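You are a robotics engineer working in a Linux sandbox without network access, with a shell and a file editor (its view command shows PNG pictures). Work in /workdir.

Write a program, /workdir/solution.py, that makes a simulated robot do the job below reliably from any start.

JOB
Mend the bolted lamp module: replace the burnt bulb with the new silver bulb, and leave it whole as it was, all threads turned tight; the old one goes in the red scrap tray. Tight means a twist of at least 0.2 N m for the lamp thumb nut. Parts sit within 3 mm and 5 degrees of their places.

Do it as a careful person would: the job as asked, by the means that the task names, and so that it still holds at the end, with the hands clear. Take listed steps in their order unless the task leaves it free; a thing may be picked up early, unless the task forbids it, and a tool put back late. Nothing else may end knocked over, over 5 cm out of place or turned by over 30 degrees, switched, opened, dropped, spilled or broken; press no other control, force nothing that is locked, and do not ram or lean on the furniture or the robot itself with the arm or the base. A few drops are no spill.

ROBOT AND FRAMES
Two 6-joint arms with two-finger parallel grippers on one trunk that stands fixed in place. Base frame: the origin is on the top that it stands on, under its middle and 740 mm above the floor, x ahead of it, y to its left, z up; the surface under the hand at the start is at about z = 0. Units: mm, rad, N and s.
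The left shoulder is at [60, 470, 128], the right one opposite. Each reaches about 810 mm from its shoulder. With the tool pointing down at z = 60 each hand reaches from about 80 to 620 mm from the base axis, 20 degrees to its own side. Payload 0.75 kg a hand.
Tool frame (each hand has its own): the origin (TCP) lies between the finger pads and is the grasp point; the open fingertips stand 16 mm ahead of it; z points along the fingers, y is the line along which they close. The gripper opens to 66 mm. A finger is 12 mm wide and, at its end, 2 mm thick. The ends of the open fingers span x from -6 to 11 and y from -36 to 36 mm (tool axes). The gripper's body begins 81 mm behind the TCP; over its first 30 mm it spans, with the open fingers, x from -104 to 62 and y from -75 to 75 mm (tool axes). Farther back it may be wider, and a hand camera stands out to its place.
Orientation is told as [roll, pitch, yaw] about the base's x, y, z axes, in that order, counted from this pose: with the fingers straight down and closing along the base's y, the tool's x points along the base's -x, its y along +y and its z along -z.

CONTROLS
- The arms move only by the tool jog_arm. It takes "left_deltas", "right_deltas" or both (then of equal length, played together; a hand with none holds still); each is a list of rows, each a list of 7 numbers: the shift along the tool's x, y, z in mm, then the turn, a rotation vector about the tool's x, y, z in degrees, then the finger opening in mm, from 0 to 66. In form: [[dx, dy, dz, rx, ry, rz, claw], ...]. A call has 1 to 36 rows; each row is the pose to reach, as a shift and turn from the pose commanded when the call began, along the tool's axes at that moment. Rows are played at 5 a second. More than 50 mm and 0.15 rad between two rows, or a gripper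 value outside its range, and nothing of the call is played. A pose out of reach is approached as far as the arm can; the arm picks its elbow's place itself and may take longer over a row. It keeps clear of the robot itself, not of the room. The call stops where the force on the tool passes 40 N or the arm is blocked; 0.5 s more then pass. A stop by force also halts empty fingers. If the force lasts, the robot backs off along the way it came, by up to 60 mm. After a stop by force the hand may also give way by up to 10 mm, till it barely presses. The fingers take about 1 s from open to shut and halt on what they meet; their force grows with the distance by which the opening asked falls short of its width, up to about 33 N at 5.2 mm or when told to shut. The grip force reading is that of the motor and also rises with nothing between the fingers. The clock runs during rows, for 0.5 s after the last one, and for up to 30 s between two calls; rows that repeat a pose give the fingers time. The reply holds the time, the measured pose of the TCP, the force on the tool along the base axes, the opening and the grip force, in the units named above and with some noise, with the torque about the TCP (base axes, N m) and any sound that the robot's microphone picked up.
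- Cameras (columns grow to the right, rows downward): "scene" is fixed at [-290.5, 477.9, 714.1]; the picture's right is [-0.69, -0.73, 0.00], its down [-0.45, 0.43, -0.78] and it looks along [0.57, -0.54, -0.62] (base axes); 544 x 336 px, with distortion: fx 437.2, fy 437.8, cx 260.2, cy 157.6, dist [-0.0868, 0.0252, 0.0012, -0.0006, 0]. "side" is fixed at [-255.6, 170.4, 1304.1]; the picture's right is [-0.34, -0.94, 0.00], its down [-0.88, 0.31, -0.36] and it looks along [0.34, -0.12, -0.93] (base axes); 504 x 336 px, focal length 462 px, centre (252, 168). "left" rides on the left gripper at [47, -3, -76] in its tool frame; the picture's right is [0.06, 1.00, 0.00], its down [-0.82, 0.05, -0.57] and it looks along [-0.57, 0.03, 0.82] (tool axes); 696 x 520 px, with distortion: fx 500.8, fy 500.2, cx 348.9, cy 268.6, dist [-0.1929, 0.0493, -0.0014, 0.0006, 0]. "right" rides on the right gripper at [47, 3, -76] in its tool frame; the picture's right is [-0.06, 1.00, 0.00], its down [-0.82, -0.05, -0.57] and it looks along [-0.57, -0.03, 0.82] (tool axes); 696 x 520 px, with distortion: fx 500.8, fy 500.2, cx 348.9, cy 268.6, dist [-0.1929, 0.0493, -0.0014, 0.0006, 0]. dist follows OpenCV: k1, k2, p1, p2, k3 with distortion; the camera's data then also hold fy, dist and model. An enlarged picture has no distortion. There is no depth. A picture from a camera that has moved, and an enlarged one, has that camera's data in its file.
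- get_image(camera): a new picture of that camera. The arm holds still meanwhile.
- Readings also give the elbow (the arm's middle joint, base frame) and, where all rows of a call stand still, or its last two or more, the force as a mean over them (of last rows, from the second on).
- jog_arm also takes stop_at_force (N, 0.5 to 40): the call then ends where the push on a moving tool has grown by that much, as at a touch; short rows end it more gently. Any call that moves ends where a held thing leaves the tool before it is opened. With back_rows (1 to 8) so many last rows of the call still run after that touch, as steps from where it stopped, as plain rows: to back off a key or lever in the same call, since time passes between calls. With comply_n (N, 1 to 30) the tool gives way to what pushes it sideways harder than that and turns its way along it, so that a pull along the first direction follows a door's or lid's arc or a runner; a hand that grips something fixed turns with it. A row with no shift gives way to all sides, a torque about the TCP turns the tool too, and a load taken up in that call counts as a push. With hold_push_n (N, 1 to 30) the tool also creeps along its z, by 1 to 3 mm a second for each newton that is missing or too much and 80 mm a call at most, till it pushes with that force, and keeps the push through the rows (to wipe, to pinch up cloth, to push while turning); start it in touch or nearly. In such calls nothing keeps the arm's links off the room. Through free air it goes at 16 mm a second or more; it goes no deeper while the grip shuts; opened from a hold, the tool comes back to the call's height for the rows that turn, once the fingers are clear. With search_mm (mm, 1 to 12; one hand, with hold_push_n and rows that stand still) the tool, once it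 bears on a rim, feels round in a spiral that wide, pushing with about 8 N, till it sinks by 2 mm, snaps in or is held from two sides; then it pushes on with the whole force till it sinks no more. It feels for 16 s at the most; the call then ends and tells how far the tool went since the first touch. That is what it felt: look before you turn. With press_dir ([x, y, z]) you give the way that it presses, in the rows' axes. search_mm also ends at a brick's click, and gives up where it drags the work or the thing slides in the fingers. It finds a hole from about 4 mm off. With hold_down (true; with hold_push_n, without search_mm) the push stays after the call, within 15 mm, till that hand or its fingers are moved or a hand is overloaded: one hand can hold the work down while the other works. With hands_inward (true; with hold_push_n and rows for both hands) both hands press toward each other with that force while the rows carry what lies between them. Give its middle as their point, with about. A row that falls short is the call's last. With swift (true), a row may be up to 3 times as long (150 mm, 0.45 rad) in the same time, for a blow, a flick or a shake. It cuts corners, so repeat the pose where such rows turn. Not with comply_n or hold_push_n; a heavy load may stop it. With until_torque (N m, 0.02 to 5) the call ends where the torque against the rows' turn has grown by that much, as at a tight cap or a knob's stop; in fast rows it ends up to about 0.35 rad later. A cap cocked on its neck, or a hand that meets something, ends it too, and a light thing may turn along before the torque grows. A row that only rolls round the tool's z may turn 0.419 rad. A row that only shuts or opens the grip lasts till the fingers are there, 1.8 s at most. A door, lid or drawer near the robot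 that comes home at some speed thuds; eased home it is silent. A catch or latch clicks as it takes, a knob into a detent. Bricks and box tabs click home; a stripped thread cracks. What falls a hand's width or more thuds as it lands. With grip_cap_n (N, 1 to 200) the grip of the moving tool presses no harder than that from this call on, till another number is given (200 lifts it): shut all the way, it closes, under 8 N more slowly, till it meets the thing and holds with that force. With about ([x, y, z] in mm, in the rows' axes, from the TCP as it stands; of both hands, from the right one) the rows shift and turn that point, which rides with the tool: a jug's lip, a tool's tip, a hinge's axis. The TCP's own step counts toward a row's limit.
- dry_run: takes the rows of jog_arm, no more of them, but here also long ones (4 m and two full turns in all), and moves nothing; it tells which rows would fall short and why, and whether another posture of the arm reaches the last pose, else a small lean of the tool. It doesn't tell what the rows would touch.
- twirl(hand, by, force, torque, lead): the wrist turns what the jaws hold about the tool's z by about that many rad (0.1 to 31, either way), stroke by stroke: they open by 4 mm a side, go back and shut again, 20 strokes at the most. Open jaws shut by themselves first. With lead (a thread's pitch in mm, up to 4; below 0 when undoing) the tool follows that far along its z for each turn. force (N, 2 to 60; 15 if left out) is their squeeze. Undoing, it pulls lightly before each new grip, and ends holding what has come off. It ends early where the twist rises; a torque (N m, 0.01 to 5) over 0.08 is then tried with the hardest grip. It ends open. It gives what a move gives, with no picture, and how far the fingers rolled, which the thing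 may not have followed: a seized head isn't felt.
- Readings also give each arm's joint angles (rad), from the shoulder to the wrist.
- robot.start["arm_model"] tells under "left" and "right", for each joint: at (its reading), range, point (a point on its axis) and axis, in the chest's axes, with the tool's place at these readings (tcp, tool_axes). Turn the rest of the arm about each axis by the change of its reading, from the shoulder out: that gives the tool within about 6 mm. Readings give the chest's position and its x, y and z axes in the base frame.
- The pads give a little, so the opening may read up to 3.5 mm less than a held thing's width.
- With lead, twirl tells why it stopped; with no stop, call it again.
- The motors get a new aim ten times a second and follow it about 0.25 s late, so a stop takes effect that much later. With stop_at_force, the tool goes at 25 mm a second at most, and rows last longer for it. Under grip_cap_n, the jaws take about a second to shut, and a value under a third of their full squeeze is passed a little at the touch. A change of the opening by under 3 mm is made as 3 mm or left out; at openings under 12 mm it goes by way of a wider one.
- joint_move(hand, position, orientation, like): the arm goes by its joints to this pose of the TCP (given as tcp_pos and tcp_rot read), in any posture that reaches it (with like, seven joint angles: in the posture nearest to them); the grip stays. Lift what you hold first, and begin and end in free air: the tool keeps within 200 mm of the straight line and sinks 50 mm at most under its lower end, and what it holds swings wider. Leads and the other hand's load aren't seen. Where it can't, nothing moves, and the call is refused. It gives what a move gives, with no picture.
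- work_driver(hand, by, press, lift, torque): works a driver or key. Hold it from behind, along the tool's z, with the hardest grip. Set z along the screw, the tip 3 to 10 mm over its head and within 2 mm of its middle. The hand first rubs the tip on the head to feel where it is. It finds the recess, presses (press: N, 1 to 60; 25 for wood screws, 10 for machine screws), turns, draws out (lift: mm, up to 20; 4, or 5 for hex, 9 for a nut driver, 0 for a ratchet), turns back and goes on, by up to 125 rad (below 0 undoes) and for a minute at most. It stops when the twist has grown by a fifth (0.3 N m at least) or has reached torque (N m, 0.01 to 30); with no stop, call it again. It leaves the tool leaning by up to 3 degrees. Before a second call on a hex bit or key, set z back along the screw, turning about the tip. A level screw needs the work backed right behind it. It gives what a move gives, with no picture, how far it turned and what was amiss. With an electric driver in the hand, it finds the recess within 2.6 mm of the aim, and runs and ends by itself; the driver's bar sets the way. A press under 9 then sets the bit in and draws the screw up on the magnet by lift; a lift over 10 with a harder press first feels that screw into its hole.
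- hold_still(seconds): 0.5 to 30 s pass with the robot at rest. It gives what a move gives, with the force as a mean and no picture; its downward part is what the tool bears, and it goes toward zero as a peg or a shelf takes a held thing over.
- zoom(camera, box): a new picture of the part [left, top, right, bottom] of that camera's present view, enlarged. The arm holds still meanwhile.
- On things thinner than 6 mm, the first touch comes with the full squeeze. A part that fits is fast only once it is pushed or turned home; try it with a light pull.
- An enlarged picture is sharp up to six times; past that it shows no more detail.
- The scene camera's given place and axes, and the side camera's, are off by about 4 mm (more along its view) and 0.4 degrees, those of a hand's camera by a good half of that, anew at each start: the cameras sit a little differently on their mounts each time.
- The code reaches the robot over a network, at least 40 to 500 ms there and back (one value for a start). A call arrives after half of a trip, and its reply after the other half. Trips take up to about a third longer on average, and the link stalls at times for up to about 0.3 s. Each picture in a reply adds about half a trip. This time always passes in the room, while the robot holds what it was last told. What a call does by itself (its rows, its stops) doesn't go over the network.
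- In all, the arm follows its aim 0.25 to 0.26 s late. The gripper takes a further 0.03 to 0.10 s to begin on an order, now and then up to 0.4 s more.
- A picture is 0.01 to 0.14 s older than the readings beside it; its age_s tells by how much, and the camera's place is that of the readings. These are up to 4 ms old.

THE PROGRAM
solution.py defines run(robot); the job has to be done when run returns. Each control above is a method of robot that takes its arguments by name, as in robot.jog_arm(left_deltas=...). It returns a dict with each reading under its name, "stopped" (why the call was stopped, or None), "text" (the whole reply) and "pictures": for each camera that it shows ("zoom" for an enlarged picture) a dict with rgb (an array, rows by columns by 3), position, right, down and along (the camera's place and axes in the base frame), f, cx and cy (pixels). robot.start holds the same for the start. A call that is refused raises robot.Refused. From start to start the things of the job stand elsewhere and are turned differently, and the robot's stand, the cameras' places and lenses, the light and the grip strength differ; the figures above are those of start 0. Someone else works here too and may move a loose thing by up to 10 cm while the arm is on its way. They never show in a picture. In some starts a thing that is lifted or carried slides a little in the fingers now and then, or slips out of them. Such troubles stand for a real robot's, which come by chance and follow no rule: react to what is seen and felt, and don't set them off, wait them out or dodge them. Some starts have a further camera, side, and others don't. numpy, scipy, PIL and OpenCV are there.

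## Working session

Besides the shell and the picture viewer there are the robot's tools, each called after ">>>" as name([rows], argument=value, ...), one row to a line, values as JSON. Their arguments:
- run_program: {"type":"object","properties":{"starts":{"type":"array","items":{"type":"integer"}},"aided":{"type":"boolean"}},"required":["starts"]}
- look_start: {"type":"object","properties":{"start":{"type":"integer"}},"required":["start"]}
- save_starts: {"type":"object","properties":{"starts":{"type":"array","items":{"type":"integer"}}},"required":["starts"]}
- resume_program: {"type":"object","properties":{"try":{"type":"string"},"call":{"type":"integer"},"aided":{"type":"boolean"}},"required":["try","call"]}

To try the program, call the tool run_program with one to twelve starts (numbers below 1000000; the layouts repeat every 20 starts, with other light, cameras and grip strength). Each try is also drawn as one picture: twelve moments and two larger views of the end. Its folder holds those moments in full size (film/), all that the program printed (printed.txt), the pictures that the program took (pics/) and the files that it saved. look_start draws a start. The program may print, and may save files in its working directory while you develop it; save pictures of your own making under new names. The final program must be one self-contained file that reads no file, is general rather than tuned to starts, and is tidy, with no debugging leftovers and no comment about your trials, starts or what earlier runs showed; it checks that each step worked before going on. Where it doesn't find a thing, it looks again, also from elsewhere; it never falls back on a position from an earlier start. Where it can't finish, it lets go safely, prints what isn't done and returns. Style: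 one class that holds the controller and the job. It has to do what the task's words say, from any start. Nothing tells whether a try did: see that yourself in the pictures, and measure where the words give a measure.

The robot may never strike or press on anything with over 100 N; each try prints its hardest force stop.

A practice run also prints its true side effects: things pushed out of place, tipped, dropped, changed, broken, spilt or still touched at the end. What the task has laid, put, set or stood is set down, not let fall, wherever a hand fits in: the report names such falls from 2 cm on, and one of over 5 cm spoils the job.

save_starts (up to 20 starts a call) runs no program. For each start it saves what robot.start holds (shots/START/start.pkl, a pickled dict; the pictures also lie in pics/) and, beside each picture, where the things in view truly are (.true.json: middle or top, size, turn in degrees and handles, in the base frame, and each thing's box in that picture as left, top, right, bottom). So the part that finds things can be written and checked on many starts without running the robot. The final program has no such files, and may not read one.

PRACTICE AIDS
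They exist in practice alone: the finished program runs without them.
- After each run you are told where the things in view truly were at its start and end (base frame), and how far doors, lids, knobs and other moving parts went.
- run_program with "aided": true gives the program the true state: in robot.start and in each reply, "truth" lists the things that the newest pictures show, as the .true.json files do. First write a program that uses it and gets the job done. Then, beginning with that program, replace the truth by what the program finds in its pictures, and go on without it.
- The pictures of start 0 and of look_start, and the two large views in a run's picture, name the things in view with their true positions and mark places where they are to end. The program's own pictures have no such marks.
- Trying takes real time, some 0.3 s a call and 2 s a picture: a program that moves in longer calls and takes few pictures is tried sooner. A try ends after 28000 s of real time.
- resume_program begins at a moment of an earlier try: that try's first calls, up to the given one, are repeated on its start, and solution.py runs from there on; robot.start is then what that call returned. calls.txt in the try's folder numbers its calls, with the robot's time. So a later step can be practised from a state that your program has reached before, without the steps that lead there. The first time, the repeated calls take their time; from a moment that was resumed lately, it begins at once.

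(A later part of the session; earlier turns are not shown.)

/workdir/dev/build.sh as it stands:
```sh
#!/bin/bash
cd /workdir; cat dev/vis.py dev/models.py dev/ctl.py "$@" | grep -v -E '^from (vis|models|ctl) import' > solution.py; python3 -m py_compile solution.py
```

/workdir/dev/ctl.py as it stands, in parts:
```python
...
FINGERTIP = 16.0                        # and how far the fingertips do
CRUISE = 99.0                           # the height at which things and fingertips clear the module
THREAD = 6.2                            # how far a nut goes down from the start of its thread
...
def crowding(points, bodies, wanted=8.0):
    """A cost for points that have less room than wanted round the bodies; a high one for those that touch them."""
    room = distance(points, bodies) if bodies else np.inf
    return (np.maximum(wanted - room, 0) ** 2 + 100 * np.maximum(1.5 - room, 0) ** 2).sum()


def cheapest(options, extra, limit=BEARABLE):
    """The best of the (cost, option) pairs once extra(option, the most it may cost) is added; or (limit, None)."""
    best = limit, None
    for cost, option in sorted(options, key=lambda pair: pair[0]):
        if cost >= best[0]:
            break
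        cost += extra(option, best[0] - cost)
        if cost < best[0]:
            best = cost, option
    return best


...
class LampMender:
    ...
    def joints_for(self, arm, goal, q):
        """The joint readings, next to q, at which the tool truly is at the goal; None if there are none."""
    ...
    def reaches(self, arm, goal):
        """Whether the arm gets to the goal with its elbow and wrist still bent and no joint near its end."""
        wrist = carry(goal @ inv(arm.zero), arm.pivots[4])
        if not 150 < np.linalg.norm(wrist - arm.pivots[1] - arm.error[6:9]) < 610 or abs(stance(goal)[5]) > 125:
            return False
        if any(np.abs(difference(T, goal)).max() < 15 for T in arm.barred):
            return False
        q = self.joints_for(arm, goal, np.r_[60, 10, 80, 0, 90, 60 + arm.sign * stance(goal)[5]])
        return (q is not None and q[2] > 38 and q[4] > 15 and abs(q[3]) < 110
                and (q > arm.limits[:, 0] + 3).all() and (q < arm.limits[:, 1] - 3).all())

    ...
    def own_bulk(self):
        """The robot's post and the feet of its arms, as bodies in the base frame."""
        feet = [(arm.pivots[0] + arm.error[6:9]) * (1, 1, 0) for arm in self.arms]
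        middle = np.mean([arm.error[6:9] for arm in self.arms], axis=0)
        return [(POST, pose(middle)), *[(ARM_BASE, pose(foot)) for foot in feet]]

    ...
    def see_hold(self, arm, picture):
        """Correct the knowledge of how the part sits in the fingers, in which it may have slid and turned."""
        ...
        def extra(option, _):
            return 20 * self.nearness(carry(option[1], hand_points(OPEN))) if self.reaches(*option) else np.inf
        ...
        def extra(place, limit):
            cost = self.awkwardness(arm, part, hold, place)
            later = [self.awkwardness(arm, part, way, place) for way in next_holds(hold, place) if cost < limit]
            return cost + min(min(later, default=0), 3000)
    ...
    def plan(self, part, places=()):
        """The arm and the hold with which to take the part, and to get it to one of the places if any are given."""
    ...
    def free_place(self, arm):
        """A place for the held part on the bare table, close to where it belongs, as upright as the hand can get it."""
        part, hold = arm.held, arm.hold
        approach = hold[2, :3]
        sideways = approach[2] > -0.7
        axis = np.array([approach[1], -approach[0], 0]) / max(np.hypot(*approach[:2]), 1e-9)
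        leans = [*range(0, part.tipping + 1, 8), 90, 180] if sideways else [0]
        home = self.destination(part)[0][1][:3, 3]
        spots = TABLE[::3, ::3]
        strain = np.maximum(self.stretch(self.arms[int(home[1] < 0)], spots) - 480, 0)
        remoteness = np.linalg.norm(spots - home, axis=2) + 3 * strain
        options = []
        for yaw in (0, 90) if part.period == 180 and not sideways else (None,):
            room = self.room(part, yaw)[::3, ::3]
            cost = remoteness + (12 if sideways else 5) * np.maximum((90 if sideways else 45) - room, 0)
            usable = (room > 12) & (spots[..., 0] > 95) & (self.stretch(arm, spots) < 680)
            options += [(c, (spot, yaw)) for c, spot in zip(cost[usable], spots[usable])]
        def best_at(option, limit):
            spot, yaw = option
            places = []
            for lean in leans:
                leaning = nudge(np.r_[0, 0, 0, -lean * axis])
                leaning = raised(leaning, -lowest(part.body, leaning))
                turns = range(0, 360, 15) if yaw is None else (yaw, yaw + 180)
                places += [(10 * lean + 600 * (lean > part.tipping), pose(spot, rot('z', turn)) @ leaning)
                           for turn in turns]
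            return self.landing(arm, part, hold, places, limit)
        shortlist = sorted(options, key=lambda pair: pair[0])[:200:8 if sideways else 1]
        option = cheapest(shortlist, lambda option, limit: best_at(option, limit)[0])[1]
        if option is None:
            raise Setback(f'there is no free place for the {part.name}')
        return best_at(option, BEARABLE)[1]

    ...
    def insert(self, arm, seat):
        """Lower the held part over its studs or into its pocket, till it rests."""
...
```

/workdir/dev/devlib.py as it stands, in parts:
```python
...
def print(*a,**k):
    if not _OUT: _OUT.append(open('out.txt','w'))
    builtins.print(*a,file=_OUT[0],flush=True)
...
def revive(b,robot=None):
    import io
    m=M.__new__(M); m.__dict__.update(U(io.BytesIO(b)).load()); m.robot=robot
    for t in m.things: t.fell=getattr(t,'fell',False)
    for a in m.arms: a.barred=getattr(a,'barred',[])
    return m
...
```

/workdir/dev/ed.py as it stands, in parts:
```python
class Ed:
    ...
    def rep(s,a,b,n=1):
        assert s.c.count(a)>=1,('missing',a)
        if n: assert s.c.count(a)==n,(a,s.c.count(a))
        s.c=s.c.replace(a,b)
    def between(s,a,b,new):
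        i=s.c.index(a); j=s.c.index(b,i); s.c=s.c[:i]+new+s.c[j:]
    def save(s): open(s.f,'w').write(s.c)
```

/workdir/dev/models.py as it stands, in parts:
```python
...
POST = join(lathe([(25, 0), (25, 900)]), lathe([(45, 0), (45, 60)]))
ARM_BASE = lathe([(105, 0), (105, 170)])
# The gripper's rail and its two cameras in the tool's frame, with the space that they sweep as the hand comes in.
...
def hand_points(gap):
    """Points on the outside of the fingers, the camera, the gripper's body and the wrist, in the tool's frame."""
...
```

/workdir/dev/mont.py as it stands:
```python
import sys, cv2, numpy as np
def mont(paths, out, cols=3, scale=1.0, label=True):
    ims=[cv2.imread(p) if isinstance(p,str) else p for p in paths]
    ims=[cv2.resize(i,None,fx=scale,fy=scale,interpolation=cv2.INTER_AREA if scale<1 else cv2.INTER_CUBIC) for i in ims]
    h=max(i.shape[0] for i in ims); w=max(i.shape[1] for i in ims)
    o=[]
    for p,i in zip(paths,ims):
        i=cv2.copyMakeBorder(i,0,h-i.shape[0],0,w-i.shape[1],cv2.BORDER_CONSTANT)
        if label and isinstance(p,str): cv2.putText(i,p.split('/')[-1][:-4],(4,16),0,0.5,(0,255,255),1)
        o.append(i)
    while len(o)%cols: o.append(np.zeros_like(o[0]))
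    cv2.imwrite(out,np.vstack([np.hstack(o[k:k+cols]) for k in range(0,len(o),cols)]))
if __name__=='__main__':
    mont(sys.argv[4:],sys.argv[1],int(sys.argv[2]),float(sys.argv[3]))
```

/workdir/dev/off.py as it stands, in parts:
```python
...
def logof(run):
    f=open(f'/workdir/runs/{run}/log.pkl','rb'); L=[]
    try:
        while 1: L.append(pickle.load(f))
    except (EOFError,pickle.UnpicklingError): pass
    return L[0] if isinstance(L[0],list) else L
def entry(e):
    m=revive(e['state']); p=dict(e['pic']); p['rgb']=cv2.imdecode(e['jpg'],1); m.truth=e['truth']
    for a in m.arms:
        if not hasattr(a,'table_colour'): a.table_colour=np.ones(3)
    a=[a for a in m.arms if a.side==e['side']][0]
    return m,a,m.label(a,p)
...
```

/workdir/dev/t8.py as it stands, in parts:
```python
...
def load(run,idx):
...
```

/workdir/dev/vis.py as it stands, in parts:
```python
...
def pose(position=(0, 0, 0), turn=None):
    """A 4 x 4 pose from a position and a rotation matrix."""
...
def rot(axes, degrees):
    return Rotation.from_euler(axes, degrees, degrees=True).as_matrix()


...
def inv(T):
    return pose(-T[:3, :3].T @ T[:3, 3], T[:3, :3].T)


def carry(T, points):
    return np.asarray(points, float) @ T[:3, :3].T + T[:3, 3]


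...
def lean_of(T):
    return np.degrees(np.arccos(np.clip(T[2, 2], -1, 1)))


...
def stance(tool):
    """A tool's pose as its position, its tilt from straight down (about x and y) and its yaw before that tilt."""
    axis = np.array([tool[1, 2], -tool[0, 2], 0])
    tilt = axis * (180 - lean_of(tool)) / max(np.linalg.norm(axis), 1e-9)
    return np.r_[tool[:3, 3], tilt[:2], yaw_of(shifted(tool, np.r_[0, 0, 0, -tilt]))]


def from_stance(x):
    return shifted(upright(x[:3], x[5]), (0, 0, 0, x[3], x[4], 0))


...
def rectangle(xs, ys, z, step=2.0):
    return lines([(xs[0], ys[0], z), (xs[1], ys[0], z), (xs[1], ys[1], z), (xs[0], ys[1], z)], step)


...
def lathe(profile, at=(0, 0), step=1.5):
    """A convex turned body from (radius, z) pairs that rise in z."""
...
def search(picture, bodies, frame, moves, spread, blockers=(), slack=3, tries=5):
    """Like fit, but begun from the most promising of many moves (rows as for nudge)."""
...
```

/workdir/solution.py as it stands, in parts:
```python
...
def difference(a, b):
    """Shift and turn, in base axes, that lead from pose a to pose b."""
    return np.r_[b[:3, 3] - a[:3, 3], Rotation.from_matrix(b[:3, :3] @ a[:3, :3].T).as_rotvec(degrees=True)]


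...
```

```bash
cd /workdir && cut -c1-420 runs/037_start605/out.txt | head -40; ls runs/037_start605; python3 - <<'EOF'
import pickle,re,collections
st,out=pickle.load(open('/workdir/runs/037_start605/dry.pkl','rb'))
c=collections.Counter(re.sub(r'[-\d.]+','#',t)[:150] for _,_,t in out)
for k,v in c.most_common(14): print(v,repr(k))
EOF
```

```text
left [120.64   3.26 110.    -6.38   4.45 -59.42] every row is in reach
right [ 182.6  -170.23   20.     -2.26   -0.41  -10.17] every row is in reach
left [239.57 482.53  20.    -2.18  34.32   2.37] every row is in reach
right [ 284.66 -224.62   40.      2.9    -3.73   94.13] every row is in reach
left [120.26 399.34 110.    45.48 -10.57  -4.45] left hand would fall short: row 6, 9 (row 6: joint 5 at its end (1 is at the shoulder); short by 3.0 mm and 0.017 rad; no clear posture reaches the last pose from here)
right [144.54 -52.22  20.    -0.66  -1.26 104.77] every row is in reach
left [237.1   77.73 110.     1.65 -14.15  82.82] every row is in reach
right [ 291.14 -214.16   20.     -8.86   19.87   47.83] every row is in reach
left [170.95 152.27  40.   -13.4    7.23  33.29] every row is in reach
right [ 263.08 -405.01   20.     16.81  -18.52   33.03] every row is in reach
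left [128.36  35.72  20.    11.38  -0.28 -60.78] every row is in reach
MEM 179 MB cpu 11
calls.txt
dry.pkl
film
film.png
jl.pkl
out.txt
pics
printed.txt
solution.py
1818 'every row is in reach'
79 "left hand would fall short: row # (row #: the arm would meet the robot's body; short by # mm and # rad; no clear posture reaches the last pose from he"
73 "right hand would fall short: row # (row #: the arm would meet the robot's body; short by # mm and # rad; no clear posture reaches the last pose from h"
46 'right hand would fall short: row # (row #: joint # at its end (# is at the shoulder); short by # mm and # rad; another posture of the arm reaches the '
42 'left hand would fall short: row # (row #: joint # at its end (# is at the shoulder); short by # mm and # rad; another posture of the arm reaches the l'
36 'right hand would fall short: row #, # (row #: joint # at its end (# is at the shoulder); short by # mm and # rad; another posture of the arm reaches t'
30 "right hand would fall short: row #, # (row #: the arm would meet the robot's body; short by # mm and # rad; no clear posture reaches the last pose fro"
27 'right hand would fall short: row # (row #: the arm is stretched; short by # mm and # rad; another posture of the arm reaches the last pose)'
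27 'left hand would fall short: row #, # (row #: joint # at its end (# is at the shoulder); short by # mm and # rad; another posture of the arm reaches th'
23 'right hand would fall short: row #, #, # (row #: joint # at its end (# is at the shoulder); short by # mm and # rad; another posture of the arm reache'
23 'left hand would fall short: row # (row #: the arm is stretched; short by # mm and # rad; another posture of the arm reaches the last pose)'
20 'right hand would fall short: row #, # (row #: the arm is stretched; short by # mm and # rad; another posture of the arm reaches the last pose)'
20 'left hand would fall short: row #, # (row #: the arm is stretched; short by # mm and # rad; another posture of the arm reaches the last pose)'
19 'left hand would fall short: row #, #, # (row #: joint # at its end (# is at the shoulder); short by # mm and # rad; another posture of the arm reaches'
```

```bash
cd /workdir && cat > dev/t25.py <<'EOF'
from off import *
import re,collections
np.set_printoptions(precision=0,suppress=True)
st,out=pickle.load(open('/workdir/runs/037_start605/dry.pkl','rb'))
m=revive(st)
def chain(arm,q):
    turns = Rotation.from_rotvec(arm.axes * (q - arm.at)[:, None], degrees=True).as_matrix()
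    T,P=np.eye(4),[]
    for pivot,turn in zip(arm.pivots,turns):
        P.append(carry(T,pivot)); T=T@pose(pivot-turn@pivot,turn)
    return np.array(P),T@arm.zero
def seg(a,b,n=12): return a+(b-a)*np.linspace(0,1,n)[:,None]
def dist(A,B): return np.linalg.norm(A[:,None]-B[None],axis=2).min()
rows=[]
for side,s,text in out:
    arm=m.arms[side=='right']; T=from_stance(s)
    q=m.joints_for(arm,T,np.r_[60,10,80,0,90,60+arm.sign*s[5]])
    P,_=chain(arm,q)
    kind='ok' if 'every row' in text else ('body' if "robot's body" in text else 'self' if 'meet' in text else 'limit' if 'at its end' in text else 'stretch' if 'stretched' in text else text[:90])
    rr=re.search(r'short: row ([\d, to]+)\(',text); last=bool(rr and '9' in rr.group(1)); first=int(re.search(r'\(row (\d)',text).group(1)) if '(row' in text else 0
    H=carry(T,hand_points(40)); post=seg(np.zeros(3),np.array([0,0,900.]),90)
    f=dict(hand_post=dist(H,post),axis_post=dist(seg(T[:3,3],P[4],20),post),fore_post=dist(seg(P[2],P[4],30),post),hand_upper=dist(H,seg(P[1],P[2],30)),hand_base=dist(H,seg(P[1]*(1,1,0),P[1],12)),wrist_sh=np.linalg.norm(P[4]-P[1]))
    rows.append((kind,last,first,s,q,f,side,text))
pickle.dump(rows,open('/workdir/dev/dry_rows.pkl','wb'))
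print(collections.Counter((r[0],r[1],r[2]) for r in rows).most_common(40))
near=lambda r: r[3][1]*(1 if r[6]=='left' else -1)>230
for name,sel in (('near shoulder',near),('near post',lambda r:not near(r))):
    print(name)
    for key in rows[0][5]:
        for kind in('ok','body'):
            v=[r[5][key] for r in rows if sel(r) and r[0]==kind and (kind=='ok' or r[1])]
            print('  ',key,kind,len(v),np.percentile(v,[0,1,5,25,50,75,95,99,100]))
    for j in (1,2,4):
        for kind in('ok','body'):
            v=[r[4][j] for r in rows if sel(r) and r[0]==kind and (kind=='ok' or r[1])]
            print('   q',j,kind,len(v),np.percentile(v,[0,1,5,25,50,75,95,99,100]))
EOF
cd dev && python3 t25.py
```

```text
[(('ok', False, 0), 1818), (('body', True, 9), 155), (('limit', False, 6), 154), (('stretch', False, 6), 103), (('limit', False, 5), 52), (('body', True, 8), 47), (('limit', True, 6), 34), (('limit', True, 5), 18), (('body', True, 7), 9), (('stretch', True, 6), 6), (("right hand would fall short: row 6, 8, 9 (row 6: the arm can't take that pose from this po", True, 6), 1), (('limit', False, 4), 1), (('body', True, 6), 1), (('limit', True, 4), 1)]
near shoulder
   hand_post ok 751 [ 96. 128. 186. 274. 351. 431. 521. 562. 585.]
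   hand_post body 180 [196. 204. 249. 327. 389. 453. 496. 518. 522.]
   axis_post ok 751 [149. 187. 249. 334. 406. 492. 575. 604. 612.]
   axis_post body 180 [243. 255. 315. 390. 454. 509. 547. 563. 574.]
   fore_post ok 751 [149. 187. 251. 354. 432. 468. 488. 556. 585.]
   fore_post body 180 [219. 232. 283. 384. 439. 465. 487. 515. 518.]
   hand_upper ok 751 [ 46.  61.  84. 126. 162. 192. 223. 239. 251.]
   hand_upper body 180 [  6.  11.  28.  48.  68.  87. 111. 131. 136.]
   hand_base ok 751 [ 46.  64.  84. 129. 169. 205. 253. 285. 309.]
   hand_base body 180 [  8.  12.  27.  48.  67.  83. 110. 113. 117.]
   wrist_sh ok 751 [150. 160. 183. 232. 274. 317. 379. 410. 446.]
   wrist_sh body 180 [150. 151. 153. 169. 184. 205. 247. 271. 282.]
   q 1 ok 751 [-61. -54. -40. -19.  -7.   1.  15.  22.  34.]
   q 1 body 180 [-72. -71. -65. -33. -25. -15.   0.   6.  11.]
   q 2 ok 751 [ 96. 106. 114. 128. 138. 146. 156. 161. 163.]
   q 2 body 180 [136. 138. 143. 152. 156. 159. 162. 162. 163.]
   q 4 ok 751 [ 16.  25.  36.  50.  64.  77.  91.  99. 103.]
   q 4 body 180 [ 21.  40.  46.  54.  63.  78.  94.  98. 102.]
near post
   hand_post ok 1067 [  2.  17.  39.  95. 150. 205. 279. 334. 352.]
   hand_post body 32 [  6.   6.   8.  13.  16.  23.  49. 166. 217.]
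   axis_post ok 1067 [ 22.  61.  92. 152. 208. 256. 338. 372. 392.]
   axis_post body 32 [  8.   9.  14.  22.  46.  82. 105. 205. 241.]
   fore_post ok 1067 [  5.  54.  98. 172. 234. 297. 382. 430. 462.]
   fore_post body 32 [  5.   6.  13.  47.  56.  91. 161. 291. 342.]
   hand_upper ok 1067 [ 98. 137. 173. 215. 238. 246. 255. 260. 266.]
   hand_upper body 32 [104. 143. 232. 242. 248. 251. 257. 263. 266.]
   hand_base ok 1067 [112. 149. 192. 250. 300. 363. 440. 477. 508.]
   hand_base body 32 [ 92. 151. 316. 357. 392. 411. 435. 443. 446.]
   wrist_sh ok 1067 [166. 209. 263. 339. 396. 456. 520. 542. 556.]
   wrist_sh body 32 [180. 243. 390. 448. 466. 486. 504. 512. 515.]
   q 1 ok 1067 [-36. -21.  -9.   5.  14.  24.  37.  44.  52.]
   q 1 body 32 [-13.  -3.  18.  25.  31.  36.  39.  43.  45.]
   q 2 ok 1067 [ 58.  64.  73.  94. 110. 123. 140. 151. 159.]
   q 2 body 32 [ 75.  76.  79.  85.  91.  96. 111. 143. 157.]
   q 4 ok 1067 [ 15.  18.  28.  46.  59.  71.  92. 100. 105.]
   q 4 body 32 [ 20.  21.  29.  55.  66.  77.  87.  98. 100.]
```

```bash
cd /workdir && cat > dev/t26.py <<'EOF'
from off import *
np.set_printoptions(precision=0,suppress=True)
st,out=pickle.load(open('/workdir/runs/037_start605/dry.pkl','rb')); m=revive(st)
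rows=pickle.load(open('/workdir/dev/dry_rows.pkl','rb'))
im=np.full((900,1350,3),255,np.uint8)
def dot(k,x,y,col): cv2.circle(im,(int(k%3*450+x),int(k//3*450+450-y)),3,col,-1)
for kind,last,first,s,q,f,side,text in rows:
    arm=m.arms[side=='right']; T=from_stance(s)
    if not (kind=='ok' or kind=='body' and last or (kind in('limit','stretch') and not last)): continue
    col=(0,0,255) if kind=='body' else (0,160,0)
    W=carry(T@inv(arm.zero),arm.pivots[4]); d=W-arm.pivots[1]
    if s[1]*arm.sign>230:
        dot(0,np.hypot(*d[:2]),W[2],col); dot(1,f['wrist_sh'],f['hand_base'],col); dot(2,(q[2]-100)*6,(q[1]+80)*3.5,col)
        dot(3,d[0]+100,d[1]*arm.sign+300,col)
    else:
        dot(4,f['hand_post']*2,f['fore_post']*2,col); dot(5,f['hand_post']*2,f['axis_post']*2,col)
for k in range(6):
    for t in range(0,450,50):
        cv2.line(im,(k%3*450+t,k//3*450),(k%3*450+t,k//3*450+450),(200,200,200)); cv2.line(im,(k%3*450,k//3*450+450-t),(k%3*450+450,k//3*450+450-t),(200,200,200))
    cv2.rectangle(im,(k%3*450,k//3*450),(k%3*450+450,k//3*450+450),(0,0,0))
cv2.imwrite('/workdir/view/m.png',im)
EOF
cd dev && python3 t26.py
```

```text
(no output)
```

View /workdir/view/m.png

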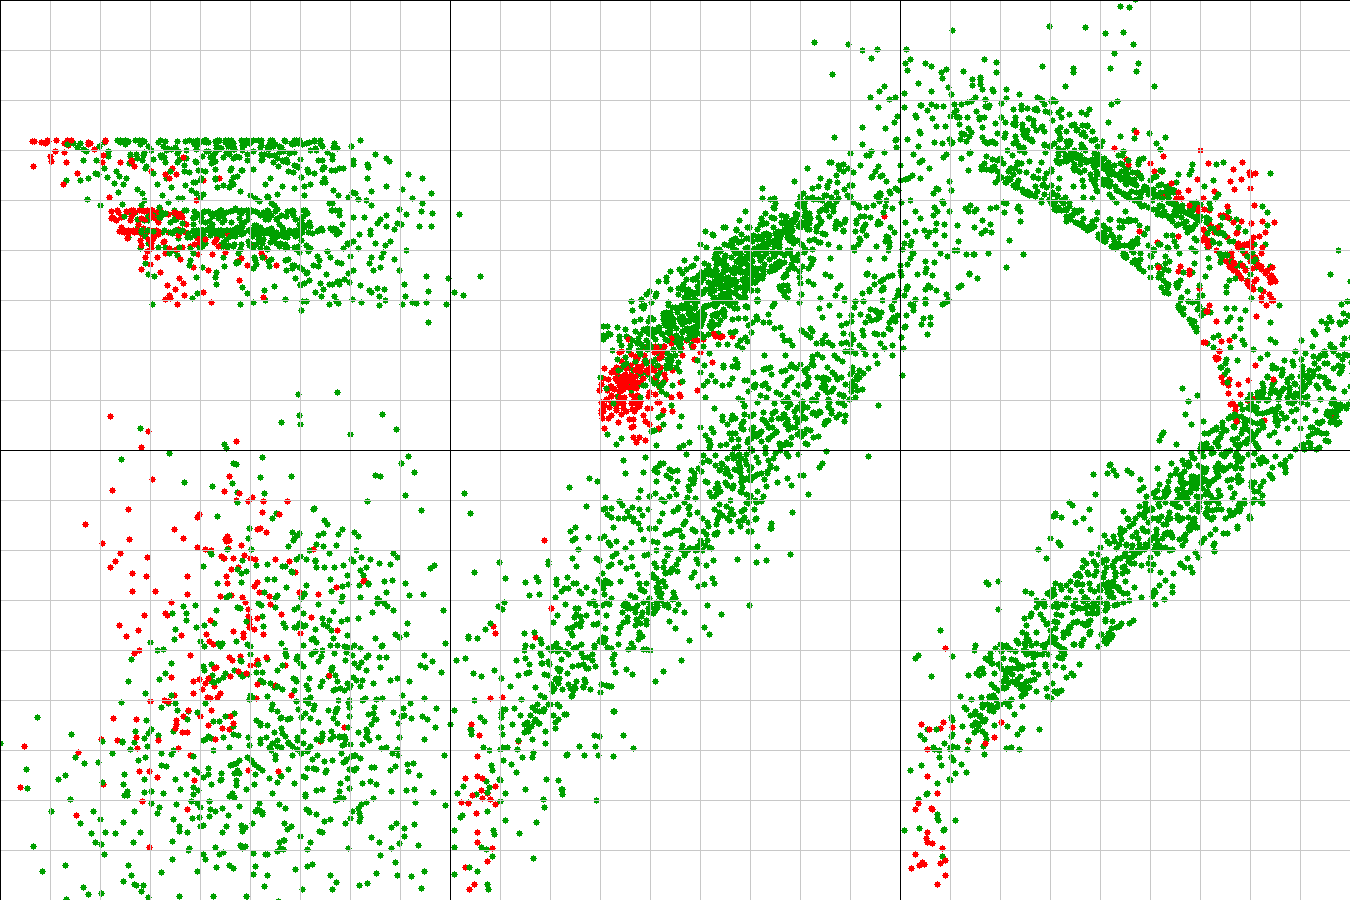

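```bash
cd /workdir && cat > dev/t27.py <<'EOF'
from off import *
np.set_printoptions(precision=0,suppress=True)
def chain(arm,q):
    turns = Rotation.from_rotvec(arm.axes * (q - arm.at)[:, None], degrees=True).as_matrix()
    T,P=np.eye(4),[]
    for pivot,turn in zip(arm.pivots,turns):
        P.append(carry(T,pivot)); T=T@pose(pivot-turn@pivot,turn)
    return np.array(P),T@arm.zero
def seg(a,b,n=12): return a+(b-a)*np.linspace(0,1,n)[:,None]
def dist(A,B): 
    D=np.linalg.norm(A[:,None]-B[None],axis=2); return round(D.min()),np.unravel_index(D.argmin(),D.shape)
m=revive(open('/workdir/runs/036_start605/ck_110.pkl','rb').read())
cases=[(0,[262.42,355.74,18.59,-39.02,-7.67,-78.73]),(0,[264.11,355.1,18.1,-54.61,-1.43,-88.96]),(0,[265.81,354.91,18.11,-53.02,12.8,-103.9]),(0,[266.7,356.35,17.59,-48.34,25.17,-117.87]),(0,[229.72,347.59,17.83,18.77,-51.8,19.92]),(0,[233.31,349.5,19.55,12.19,-32.66,20.46]),(0,[235.2,349.85,20.77,5.55,-15.03,20.28]),(0,[256.9,382.53,17.34,-53.55,11.55,-102.17]),(1,[149.05,-49.88,18.57,-16.82,-41.76,-21.56])]
for k,s in cases:
    a=m.arms[k]; T=from_stance(np.array(s))
    q=m.joints_for(a,T,np.r_[60,10,80,0,90,60+a.sign*s[5]])
    P,T=chain(a,q); H=carry(T,hand_points(40)); post=seg(np.zeros(3),np.array([0,0,900.]),90)
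    d,(i,j)=dist(H,seg(P[1]*(1,1,0),P[1],12))
    print(q,'hand_base',d,hand_points(40)[i],H[i],'wrist_sh',round(np.linalg.norm(P[4]-P[1])),'post',dist(H,post)[0],dist(seg(T[:3,3],P[4],20),post)[0],dist(seg(P[2],P[4],30),post)[0], 'wrist in tool',carry(inv(T),P[4]))
rows=pickle.load(open('/workdir/dev/dry_rows.pkl','rb'))
st,out=pickle.load(open('/workdir/runs/037_start605/dry.pkl','rb')); m=revive(st)
print('body cases with large hand_base')
for kind,last,first,s,q,f,side,text in sorted([r for r in rows if r[0]=='body' and r[3][1]*(1 if r[6]=='left' else -1)>200],key=lambda r:-r[5]['hand_base'])[:22]:
    a=m.arms[side=='right']; P,T=chain(a,q); H=carry(T,hand_points(40)); d,(i,j)=dist(H,seg(P[1]*(1,1,0),P[1],12))
    print(side,s,q,d,hand_points(40)[i],(H[i]-P[1]*(1,1,0))*(1,a.sign,1),round(f['wrist_sh']),text.split('short by')[1][:9])
print('ok cases with small hand_base')
for kind,last,first,s,q,f,side,text in sorted([r for r in rows if r[0]=='ok'],key=lambda r:r[5]['hand_base'])[:10]:
    a=m.arms[side=='right']; P,T=chain(a,q); H=carry(T,hand_points(40)); d,(i,j)=dist(H,seg(P[1]*(1,1,0),P[1],12))
    print(side,s,q,d,hand_points(40)[i],(H[i]-P[1]*(1,1,0))*(1,a.sign,1),round(f['wrist_sh']))
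print('post')
for kind,last,first,s,q,f,side,text in sorted([r for r in rows if r[0]=='body' and r[3][1]*(1 if r[6]=='left' else -1)<200],key=lambda r:-r[5]['hand_post'])[:8]:
    print(side,s,q,{k:round(v) for k,v in f.items()},text.split('short by')[1][:9])
EOF
cd dev && python3 t27.py
```

```text
[  -0.   -9.  160.   66.   44. -136.] hand_base 109 [  25.  -75. -100.] [153. 413.  79.] wrist_sh 165 post 394 419 476 wrist in tool [  -0.    0. -200.]
[ -12.    7.  156.   68.   61. -161.] hand_base 111 [  25.  -75. -100.] [166. 440.  54.] wrist_sh 184 post 396 419 513 wrist in tool [  -0.    0. -200.]
[  -8.   11.  147.   56.   66. -159.] hand_base 134 [ -25.  -75. -100.] [187. 430.  96.] wrist_sh 227 post 401 422 517 wrist in tool [  -0.    0. -200.]
[  -5.   15.  140.   46.   71. -158.] hand_base 153 [ -25.  -75. -100.] [211. 444.  95.] wrist_sh 264 post 409 425 519 wrist in tool [  -0.    0. -200.]
[ 90.   8. 154. -61.  64. 160.] hand_base 107 [  25.   75. -100.] [102. 372.  57.] wrist_sh 193 post 231 283 283 wrist in tool [  -0.    0. -200.]
[ 74.  -8. 155. -51.  50. 133.] hand_base 108 [  25.   75. -100.] [122. 382.  90.] wrist_sh 190 post 259 315 315 wrist in tool [  -0.    0. -200.]
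[ 55. -14. 152. -26.  42.  93.] hand_base 116 [  25.   75. -100.] [147. 394. 112.] wrist_sh 205 post 306 359 359 wrist in tool [  -0.    0. -200.]
[ -16.   11.  149.   51.   68. -161.] hand_base 117 [ -25.  -75. -100.] [176. 456.  95.] wrist_sh 220 post 419 439 530 wrist in tool [  -0.    0. -200.]
[ 95.  35.  92. -41.  82. 132.] hand_base 356 [ -25.  -75. -100.] [  74. -114.  111.] wrist_sh 462 post 27 20 20 wrist in tool [  -0.   -0. -200.]
body cases with large hand_base
left [ 76. 332.  40.  33.  10.  47.] [ 79.  -1. 140.   3.  76. 124.] 117 [-2. 22. 16.] [  -0. -117.   38.] 263  25.0 mm 
left [189. 417.  40.  24.  37. -63.] [ 28.   6. 136.  -4.  82. -33.] 114 [  8. -22.  16.] [101. -53.  41.] 282  40.0 mm 
right [ 195. -493.   40.   -1.   40.  -48.] [ -4.   3. 138.  -4.  79.  46.] 113 [  8. -22.  16.] [109.  31.  42.] 273  39.0 mm 
left [191. 418.  20. -23.  43.  42.] [ -4.  11. 139.  18.  77.  26.] 113 [ 8. 22. 16.] [104. -45.  19.] 265  69.0 mm 
right [ 168. -380.   40.  -16.   35.  109.] [ 33.   2. 138.   5.  78. -79.] 112 [ 8. 22. 16.] [ 86. -72.  41.] 271  36.0 mm 
left [  99.  328.   20.   17.    1. -120.] [ 78. -10. 148.  -3.  59. -40.] 111 [ 25. -52. -50.] [   8. -111.   82.] 222  16.0 mm 
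left [214. 431.  20.  17.  11. -84.] [ 27.  -8. 147. -12.  59. -50.] 111 [  25.  -75. -100.] [ 97. -53. 133.] 229  25.0 mm 
right [  72. -232.   20.   36.   36.  -69.] [ 46.   2. 157.  75.  54.  50.] 111 [-115.  -22. -125.] [ 77. -80.  24.] 178  60.0 mm 
right [ 149. -367.   20.  -21.   27.    8.] [ 44.   2. 142.   4.  71.  34.] 110 [  8. -22.  16.] [ 79. -77.  17.] 254  71.0 mm 
left [134. 353.  40.  28.   4.  -6.] [ 67.  -8. 144.  -7.  71.  65.] 110 [ 25.  52. -50.] [ 59. -92. 111.] 244  46.0 mm 
right [ 130. -349.   20.  -15.   23.    2.] [ 49.  -4. 145.   8.  65.  41.] 110 [ 25. -52. -50.] [ 71. -83.  86.] 236  73.0 mm 
left [176. 501. 110. -21.  11.  12.] [-34. -28. 143.  11.  86. -25.] 109 [ 8. 22. 16.] [100.  44.  91.] 247  5.0 mm a
left [219. 437.  20.   0.  12.  69.] [  9. -12. 148.   2.  55.  77.] 107 [  25.   75. -100.] [102. -30. 134.] 221  7.0 mm a
right [ 191. -484.   20.   -2.   20.  -25.] [ -2. -11. 150.  -3.  61.  24.] 103 [ 62. -10. -85.] [103.  -6. 120.] 215  76.0 mm 
right [ 159. -377.   40.   20.   45.  -23.] [  7.   4. 144.  24.  78.  16.] 103 [ 19. -41. -26.] [ 89. -52.  71.] 243  55.0 mm 
left [213. 404.  20.   9.   1.  62.] [ 32. -16. 152.  -9.  50. 101.] 103 [ -25.   75. -100.] [100. -26. 129.] 205  27.0 mm 
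left [192. 424.  40.   3.  10. -52.] [ 19. -21. 151.   0.  60. -33.] 102 [ 62. -10. -85.] [102.  -9. 134.] 207  52.0 mm 
left [215. 511.  40.   0.   0. -26.] [-15. -26. 154.  -0.  52. -41.] 101 [  25.  -75. -100.] [100. -15. 140.] 196  3.0 mm a
left [179. 534.  40.  18.  30.  98.] [ -1.  -6. 146. -19.  72. 107.] 101 [ 24.  49. -44.] [99. 19. 90.] 231  48.0 mm 
left [ 232.  487.   40.  -21.   -3. -105.] [ -28.  -18.  151.   23.   57. -149.] 100 [ -25.  -75. -100.] [ 88.  48. 131.] 209  13.0 mm 
left [133. 343.  40.  13.  -7.  68.] [ 74. -20. 151. -11.  60. 148.] 99 [ -25.   75. -100.] [  1. -98. 141.] 207  7.0 mm a
left [205. 468.  20. -26.  10.  66.] [-25.  -8. 151.  22.  61.  26.] 99 [  25.   75. -100.] [ 85.  52. 118.] 210  65.0 mm 
ok cases with small hand_base
left [107. 323. 110. -36.   9.   3.] [ 22. -54. 160.  39.  72.  13.] 46 [  25.   75. -100.] [ 29. -27. 151.] 163
left [170. 432. 110.   4. -15.  46.] [ 41. -57. 155. -13.  74.  90.] 53 [ 25.  52. -50.] [ 44. -23. 145.] 191
left [ 65. 383. 110.  -8.   8.  67.] [ 62. -61. 155.  11.  83. 127.] 53 [-24.  49. -44.] [-25. -40. 152.] 190
left [ 143.  332.  110.  -36.    1. -117.] [  13.  -51.  159.   38.   69. -117.] 54 [  25.  -75. -100.] [ 29. -33. 158.] 169
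left [134. 343. 110. -26.   0.  44.] [ 28. -55. 156.  25.  67.  65.] 60 [ -25.   75. -100.] [ 40. -19. 169.] 182
right [ 231. -425.  110.    1.  -37.  -76.] [ 40. -59. 161. -29.  51. 129.] 62 [ -25.  -75. -100.] [ 58.  -2. 149.] 156
left [163. 289.  40. -18.  -5. 120.] [ 54. -27. 157.  12.  33. 164.] 62 [-115.   22. -125.] [ 18. -59. 125.] 179
left [138. 378. 110. -26.   5. -64.] [  3. -51. 155.  26.  81. -66.] 63 [ 62. -10. -85.] [ 49.  -8. 167.] 188
right [ 147. -390.  110.    9.   -7.  -97.] [ 38. -56. 154.   3.  72. 135.] 64 [-26. -52. -50.] [ 27. -54. 150.] 195
left [167. 446. 110.  -3. -10. -45.] [ 10. -58. 154.   1.  74. -35.] 64 [ 25. -52. -50.] [ 45. -40. 151.] 193
post
right [ 84.  28.  40.  27.  14. -35.] [ 80.  22. 103.  34.  34.  90.] {'hand_post': 51, 'axis_post': 89, 'fore_post': 146, 'hand_upper': 249, 'hand_base': 372, 'wrist_sh': 421}  4.0 mm a
right [ 63.  51.  40.  23.  37. -35.] [75. 33. 90. 53. 56. 79.] {'hand_post': 47, 'axis_post': 81, 'fore_post': 180, 'hand_upper': 248, 'hand_base': 413, 'wrist_sh': 467}  18.0 mm 
left [  68.   39.   20.  -13.    9. -102.] [ 84.  18. 109.  16.  41. -29.] {'hand_post': 43, 'axis_post': 78, 'fore_post': 131, 'hand_upper': 239, 'hand_base': 352, 'wrist_sh': 397}  39.0 mm 
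right [ 62. -64.  40.  -8.   2.   7.] [89. 23. 96.  2. 69. 81.] {'hand_post': 34, 'axis_post': 79, 'fore_post': 79, 'hand_upper': 254, 'hand_base': 344, 'wrist_sh': 447}  4.0 mm a
right [ 86.  -2.  40.   8.   3. 113.] [ 85.  24.  94.   4.  54. -30.] {'hand_post': 26, 'axis_post': 86, 'fore_post': 101, 'hand_upper': 241, 'hand_base': 398, 'wrist_sh': 454}  15.0 mm 
left [  87.  -24.   40.  -18.  -43. -100.] [104.  32.  94. -55.  61.  35.] {'hand_post': 23, 'axis_post': 12, 'fore_post': 57, 'hand_upper': 242, 'hand_base': 411, 'wrist_sh': 454}  56.0 mm 
right [ 63.  19.  40.  -0. -36.   4.] [103.  38.  77. -36.  77. 111.] {'hand_post': 23, 'axis_post': 20, 'fore_post': 48, 'hand_upper': 253, 'hand_base': 417, 'wrist_sh': 508}  46.0 mm 
right [  82. -147.   40.  -11.  -50.  111.] [110.  23. 113. -42.  81.  20.] {'hand_post': 23, 'axis_post': 126, 'fore_post': 133, 'hand_upper': 242, 'hand_base': 281, 'wrist_sh': 382}  15.0 mm 
```

```bash
cd /workdir && cat dev/ed.py && cp dev/ctl.py dev/old/ctl_037.py && cp dev/models.py dev/old/models_037.py && cat > /tmp/p1.py <<'EOF'
import sys; sys.path.insert(0,'/workdir/dev')
from ed import Ed
e=Ed('/workdir/dev/ctl.py')
e.rep('''is added; or (limit, None)."""
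    best = limit, None
    for cost, option in sorted(options, key=lambda pair: pair[0]):
        if cost >= best[0]:
            break
        cost += extra(option, best[0] - cost)
        if cost < best[0]:
            best = cost, option
    return best
''','''is added; or (inf, None)."""
    best = np.inf, None
    for cost, option in sorted(options, key=lambda pair: pair[0]):
        if cost >= limit:
            break
        cost += extra(option, limit - cost)
        if cost < limit:
            best, limit = (cost, option), cost
    return best
''')
e.rep('''        """Whether the arm gets to the goal with its elbow and wrist still bent and no joint near its end."""
        wrist = carry(goal @ inv(arm.zero), arm.pivots[4])
        if not 150 < np.linalg.norm(wrist - arm.pivots[1] - arm.error[6:9]) < 610 or abs(stance(goal)[5]) > 125:
            return False
''','''        """Whether the arm gets to the goal clear of the post, elbow and wrist still bent, no joint near its end."""
        shoulder, (wrist, palm) = arm.pivots[1], carry(goal, [(0, 0, -WRIST), (0, 0, -WRIST / 2)]) - arm.error[6:9]
        if not 150 < np.linalg.norm(wrist - shoulder) < 610 or abs(stance(goal)[5]) > 125:
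            return False
        if np.linalg.norm(np.r_[np.linspace(shoulder, wrist, 20), np.linspace(wrist, palm, 5)][:, :2], axis=1).min() < 65:
            return False
''')
e.rep('''CRUISE = 99.0 ''','''WRIST = 200.0                           # how far the wrist lies behind it
CRUISE = 99.0 ''')
e.rep('''        leans = [*range(0, part.tipping + 1, 8), 90, 180] if sideways else [0]
''','''        leans = [*range(0, part.tipping + 1, 8), 90, 180] if sideways else [0]
        futile = max(part.tipping, 215 - lean_of(hold))
''')
e.rep('''                places += [(10 * lean + 600 * (lean > part.tipping), pose(spot, rot('z', turn)) @ leaning)
                           for turn in turns]
''','''                cost = 10 * lean + 600 * (lean > part.tipping) + 1500 * (lean > futile)
                places += [(cost, pose(spot, rot('z', turn)) @ leaning) for turn in turns]
''')
e.rep('''        shortlist = sorted(options, key=lambda pair: pair[0])[:200:8 if sideways else 1]
        option = cheapest(shortlist, lambda option, limit: best_at(option, limit)[0])[1]
''','''        options.sort(key=lambda pair: pair[0])
        shortlist = options[:200:8] + options[200:1000:20] if sideways else options[:200]
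        option = cheapest(shortlist, lambda option, limit: best_at(option, limit)[0])[1]
''')
e.save()
e=Ed('/workdir/dev/models.py')
e.rep('ARM_BASE = lathe([(105, 0), (105, 170)])','ARM_BASE = lathe([(120, 0), (120, 165)])')
e.save()
EOF
python3 /tmp/p1.py && dev/build.sh && awk 'length>120' solution.py; grep -n "def lathe" -A16 dev/vis.py; grep -n "def distance" -A14 dev/vis.py
```

```text
class Ed:
    def __init__(s,f): s.f=f; s.c=open(f).read()
    def rep(s,a,b,n=1):
        assert s.c.count(a)>=1,('missing',a)
        if n: assert s.c.count(a)==n,(a,s.c.count(a))
        s.c=s.c.replace(a,b)
    def between(s,a,b,new):
        i=s.c.index(a); j=s.c.index(b,i); s.c=s.c[:i]+new+s.c[j:]
    def save(s): open(s.f,'w').write(s.c)
        if np.linalg.norm(np.r_[np.linspace(shoulder, wrist, 20), np.linspace(wrist, palm, 5)][:, :2], axis=1).min() < 65:
163:def lathe(profile, at=(0, 0), step=1.5):
164-    """A convex turned body from (radius, z) pairs that rise in z."""
165-    walls = []
166-    for (r0, z0), (r1, z1) in zip(profile, profile[1:]):
167-        count = max(1, round(np.hypot(r1 - r0, z1 - z0) / step))
168-        walls += [(*at, z0 + (z1 - z0) * t, r0 + (r1 - r0) * t, (r1 - r0) / (z1 - z0))
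169-                  for t in (np.arange(count) + 0.5) / count]
170-    angles = np.linspace(0, 2 * np.pi, 16, endpoint=False)
171-    corners = [(at[0] + r * np.cos(a), at[1] + r * np.sin(a), z) for r, z in profile for a in angles]
172-    return join(shape(walls=walls), hull(corners))
173-
174-
175-def drum(radius, zs, at=(0, 0), step=1.5):
176-    return join(lathe([(radius, zs[0]), (radius, zs[1])], at, step), *[ring(radius, z, at, step) for z in zs])
177-
178-
179-def lowest(body, T):
253:def distance(points, bodies):
254-    """About how far each point is from the nearest solid of the bodies."""
255-    return np.min([(carry(inv(T), points) @ planes[:, :3].T + planes[:, 3]).max(1)
256-                   for body, T in bodies for planes in body['solids']], axis=0)
257-
258-
259-def outline(picture, bodies, blockers=()):
260-    """Points and tangents (camera frame) of the bodies' edges that the camera sees."""
261-    points, tangents = [], []
262-    for body, T in bodies:
263-        edges = [body['edges']]
264-        x, y, z, radius, slope = body['walls'].T
265-        eye = inv(T)[:3, 3]
266-        cosine = (radius + slope * (eye[2] - z)) / np.maximum(np.hypot(eye[0] - x, eye[1] - y), 1e-6)
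267-        for side in (-1, 1):
```

```bash
cd /workdir && cat > /tmp/p2.py <<'EOF'
import sys; sys.path.insert(0,'/workdir/dev')
from ed import Ed
e=Ed('/workdir/dev/ctl.py')
e.between('''        shoulder, (wrist, palm) =''','''        if any(np.abs(difference(T, goal)).max() < 15''','''        shoulder, (wrist, palm) = arm.pivots[1], carry(goal, [(0, 0, -WRIST), (0, 0, -WRIST / 2)]) - arm.error[6:9]
        if not 150 < np.linalg.norm(wrist - shoulder) < 610 or abs(stance(goal)[5]) > 125:
            return False
        links = np.vstack([np.linspace(shoulder, wrist, 20), np.linspace(wrist, palm, 5)])
        if np.hypot(links[:, 0], links[:, 1]).min() < 65:
            return False
''')
e.save()
EOF
python3 /tmp/p2.py && dev/build.sh && awk 'length>120' solution.py; cat > dev/t28.py <<'EOF'
from off import *
import time
np.set_printoptions(precision=0,suppress=True)
# how the planner's own checks agree with the robot's
rows=pickle.load(open('/workdir/dev/dry_rows.pkl','rb'))
st,out=pickle.load(open('/workdir/runs/037_start605/dry.pkl','rb')); m=revive(st)
import collections; c=collections.Counter()
for kind,last,first,s,q,f,side,text in rows:
    if not(kind=='ok' or kind=='body' and last): continue
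    a=m.arms[side=='right']; T=from_stance(s)
    cost=crowding(carry(T,hand_points(40)),m.own_bulk()) if m.reaches(a,T) else np.inf
    c[kind,'free' if cost==0 else 'soft' if cost<300 else 'barred']+=1
    if kind=='body' and cost<300: print(side,s,round(cost),text.split('short by')[1][:9])
print(c)
L=logof('036_start605'); last=None
for k,e in enumerate(L):
    m,a,p=entry(e)
    if a.held and last is None:
        m.see_hold(a,p); part=a.held; t=time.process_time()
        if a.hold[2,2]>-0.7:
            place=m.free_place(a); s=stance(place@inv(a.hold)); a.held=None; part.pose=place; part.askew=True; part.attempts=[]; dt=time.process_time()-t
            r=m.plan(part)
            print(k,e['call'],part.name,'pitch',round(180-lean_of(a.hold)),'place',place[:3,3],round(lean_of(place)),s,'next',r and (r[0].side,round(180-lean_of(r[1]))),round(dt,1))
        last=1
    elif not a.held: last=None
EOF
cd dev && python3 t28.py
```

```text
right [ 63.  51.  40.  23.  37. -35.] 27  18.0 mm 
right [ 84.  28.  40.  27.  14. -35.] 2  4.0 mm a
right [ 62. -64.  40.  -8.   2.   7.] 61  4.0 mm a
left [  68.   39.   20.  -13.    9. -102.] 67  39.0 mm 
right [ 86.  -2.  40.   8.   3. 113.] 72  15.0 mm 
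Counter({('ok', 'free'): 1591, ('body', 'barred'): 207, ('ok', 'barred'): 167, ('ok', 'soft'): 60, ('body', 'soft'): 5})
  [-1] hold 0.46/99 wide 0.47/99 [ 0. -0.  0. -0. -0.  0.] mine [163. 149. 112.] yaw -2 lean 0.2 true [152.0, 138.0, 112.0] 69.0 2
  [-1] hold 0.74/153 wide 0.74/153 [-1.  0.  0. -0. -0.  0.] mine [176. 268. 109.] yaw -117 lean 179.0 true [162.0, 257.0, 108.0] -148.0 180
  free_place 1.1s [ 264.  348.   22. -180.   12.   -0.]
  plan 0.8s left
20 121 thumb nut pitch 140 place [264. 348.  22.] 180 [265. 356.  19. -40.   3. -94.] next ('left', 135) 1.1
  [-1] hold 0.68/135 wide 0.68/135 [ 0.  0.  0.  0.  0. -0.] mine [262. 346. 108.] yaw -173 lean 179.2 true [245.0, 338.0, 107.0] 158.0 179
  free_place 1.1s [288. 372.  13. -85. -31. -24.]
  plan 0.1s left
26 143 thumb nut pitch 124 place [288. 372.  13.] 90 [287. 377.  22.  34.   3. -85.] next ('left', 35) 1.1
  [-1] hold 0.71/111 wide 0.71/111 [-0.  0.  0.  0.  0.  0.] mine [242. 353. 111.] yaw 20 lean 90.2 true [225.0, 345.0, 109.0] -68.0 90
  free_place 1.1s [ 252.  360.   13.  -83.  -71. -101.]
  plan 0.1s left
35 173 thumb nut pitch 74 place [252. 360.  13.] 90 [ 260.  376.   20.  -14.    7. -117.] next ('left', 35) 1.1
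  [-1] hold 0.54/90 wide 0.55/90 [ 0. -0. -0. -0. -0. -0.] mine [251. 372. 111.] yaw 74 lean 89.2 true [234.0, 362.0, 110.0] 169.0 90
  [-1] hold 0.45/97 wide 0.46/96 [ 0. -0.  1. -0. -1.  0.] mine [157.  66. 112.] yaw -2 lean 0.3 true [150.0, 56.0, 113.0] 69.0 2
  [-1] hold 0.63/416 wide 0.63/415 [ 1.  0. -0. -0.  0.  0.] mine [158. 111. 106.] yaw -2 lean 0.3 true [149.0, 100.0, 107.0] -90.0 0
  [-1] hold 0.70/217 wide 0.70/217 [ 0.  0. -0. -0. -0. -0.] mine [215. 311. 108.] yaw 74 lean 0.3 true [200.0, 302.0, 107.0] -15.0 0
  [-1] hold 0.75/108 wide 0.76/108 [ 0.  0. -0. -1. -0. -0.] mine [159. 155. 114.] yaw -2 lean 1.0 true [150.0, 144.0, 114.0] -90.0 1
  [-1] hold 0.70/125 wide 0.70/125 [ 0. -0.  1.  0.  0.  0.] mine [231. 125. 106.] yaw 144 lean 90.5 true [222.0, 116.0, 106.0] -125.0 90
  free_place 2.2s [324. 372.   7. -92.  17.  47.]
  plan 0.2s left
76 347 spacer sleeve pitch 84 place [324. 372.   7.] 90 [321. 381.  19.  -6.  -2. -70.] next ('left', 45) 2.2
  [-1] hold 0.76/96 wide 0.76/97 [ 1. -0.  1.  0.  0.  0.] mine [146. 247. 104.] yaw 41 lean 90.7 true [134.0, 235.0, 104.0] -49.0 90
  free_place 0.9s [252. 144.   1.   7.  -4.  45.]
  plan 0.2s left
87 377 spacer sleeve pitch 50 place [252. 144.   1.] 8 [253. 151.  35. -41.   7.  81.] next ('left', 0) 0.9
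  [-1] hold 0.74/109 wide 0.74/109 [-0.  0. -0.  0. -0. -0.] mine [157.  68. 114.] yaw -2 lean 0.2 true [149.0, 57.0, 115.0] -90.0 0
  [-1] hold 0.71/97 wide 0.73/96 [ 1. -0.  0.  1. -0.  1.] mine [145. -35. 107.] yaw 119 lean 90.1 true [140.0, -47.0, 107.0] 7.0 90
  free_place 0.6s [ 192.  -48.    0.   -0.   -0. -135.]
  plan 0.0s right
99 416 spacer sleeve pitch 50 place [192. -48.   0.] 0 [200. -56.  29.  36.  35. -44.] next ('right', 0) 0.6
  [-1] hold 0.58/370 wide 0.58/369 [-1.  0.  0.  1. -1.  0.] mine [160. 110. 106.] yaw -2 lean 0.6 true [151.0, 99.0, 107.0] -90.0 0
  [-1] hold 0.51/374 wide 0.51/372 [-0.  0.  0. -0. -0. -0.] mine [282. 313. 114.] yaw 43 lean 8.6 true [267.0, 306.0, 113.0] -46.0 9
  [-1] hold 0.65/210 wide 0.65/210 [ 0. -0. -0.  0. -0. -0.] mine [157. 112. 128.] yaw -2 lean 0.2 true [149.0, 100.0, 128.0] -90.0 0
  [-1] hold 0.53/116 wide 0.53/116 [ 0. -0.  0. -0.  0. -0.] mine [171. -14. 112.] yaw -79 lean 108.9 true [166.0, -25.0, 113.0] -78.0 108
  free_place 0.7s [ 228. -336.   10.  -15.  -21.  -74.]
  plan 0.1s right
123 489 burnt bulb pitch 97 place [ 228. -336.   10.] 24 [ 225. -325.   56.   70.   20.  106.] next ('right', 0) 0.7
  [-1] hold 0.71/181 wide 0.71/181 [ 0. -0.  1.  0. -0. -0.] mine [ 198. -326.  124.] yaw -60 lean 0.3 true [201.0, -337.0, 126.0] 122.0 0
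  [-1] hold 0.63/194 wide 0.64/194 [ 0.  0.  0. -0. -0.  1.] mine [213. 249. 127.] yaw -23 lean 0.3 true [201.0, 241.0, 126.0] 158.0 0
  [-1] hold 0.53/377 wide 0.52/377 [-0.  0. -0.  0. -1.  0.] mine [360. 420. 108.] yaw 90 lean 0.9 true [341.0, 415.0, 107.0] 1.0 0
  [-1] hold 0.74/99 wide 0.74/100 [-0.  0.  1. -0.  0. -0.] mine [225. -48. 104.] yaw -20 lean 90.2 true [220.0, -58.0, 105.0] -108.0 90
  free_place 0.8s [192. -48.   2. -11. -12. -15.]
  plan 0.2s right
158 592 spacer sleeve pitch 69 place [192. -48.   2.] 16 [194. -51.  33.  42.  33. -52.] next ('right', 0) 0.8
  [-1] hold 0.68/112 wide 0.68/112 [-0. -0.  0.  0. -0.  0.] mine [194. -50. 116.] yaw -17 lean 0.2 true [190.0, -60.0, 117.0] -73.0 0
  [-1] hold 0.67/89 wide 0.67/89 [ 0. -0. -0. -0. -0.  0.] mine [252. 144. 116.] yaw 45 lean 0.2 true [243.0, 137.0, 115.0] 61.0 0
  [-1] hold 0.64/417 wide 0.64/417 [-0.  0. -0. -0. -1. -0.] mine [227. 360. 107.] yaw 90 lean 0.8 true [211.0, 351.0, 107.0] 2.0 0
  [-1] hold 0.61/154 wide 0.61/153 [-0.  0. -0.  0.  0.  0.] mine [ 89. -47. 107.] yaw -0 lean 179.3 true [84.0, -60.0, 107.0] -76.0 179
  free_place 2.1s [ 216. -336.   13.   23.   89.  -35.]
  plan 0.2s right
191 702 thumb nut pitch 135 place [ 216. -336.   13.] 90 [ 221. -340.   18.  -27.  -36.  -36.] next ('right', 45) 2.1
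  [-1] hold 0.61/145 wide 0.62/144 [ 0.  0. -0.  0.  0.  0.] mine [130. -36. 109.] yaw -13 lean 179.3 true [125.0, -48.0, 108.0] -88.0 179
  free_place 2.6s [ 216. -336.   13.   30.   87.  -35.]
  plan 0.2s right
200 728 thumb nut pitch 136 place [ 216. -336.   13.] 90 [ 221. -341.   17.  -30.  -34.  -41.] next ('right', 45) 2.6
  [-1] hold 0.59/150 wide 0.60/149 [-0.  0. -1.  0.  0.  0.] mine [144. -47. 108.] yaw 120 lean 179.2 true [139.0, -59.0, 108.0] -79.0 179
  free_place 2.3s [ 216. -336.   13.   83.  -96.  127.]
  plan 0.2s right
208 750 thumb nut pitch 135 place [ 216. -336.   13.] 90 [ 221. -342.   18.  -34.  -30.  -49.] next ('right', 45) 2.3
```

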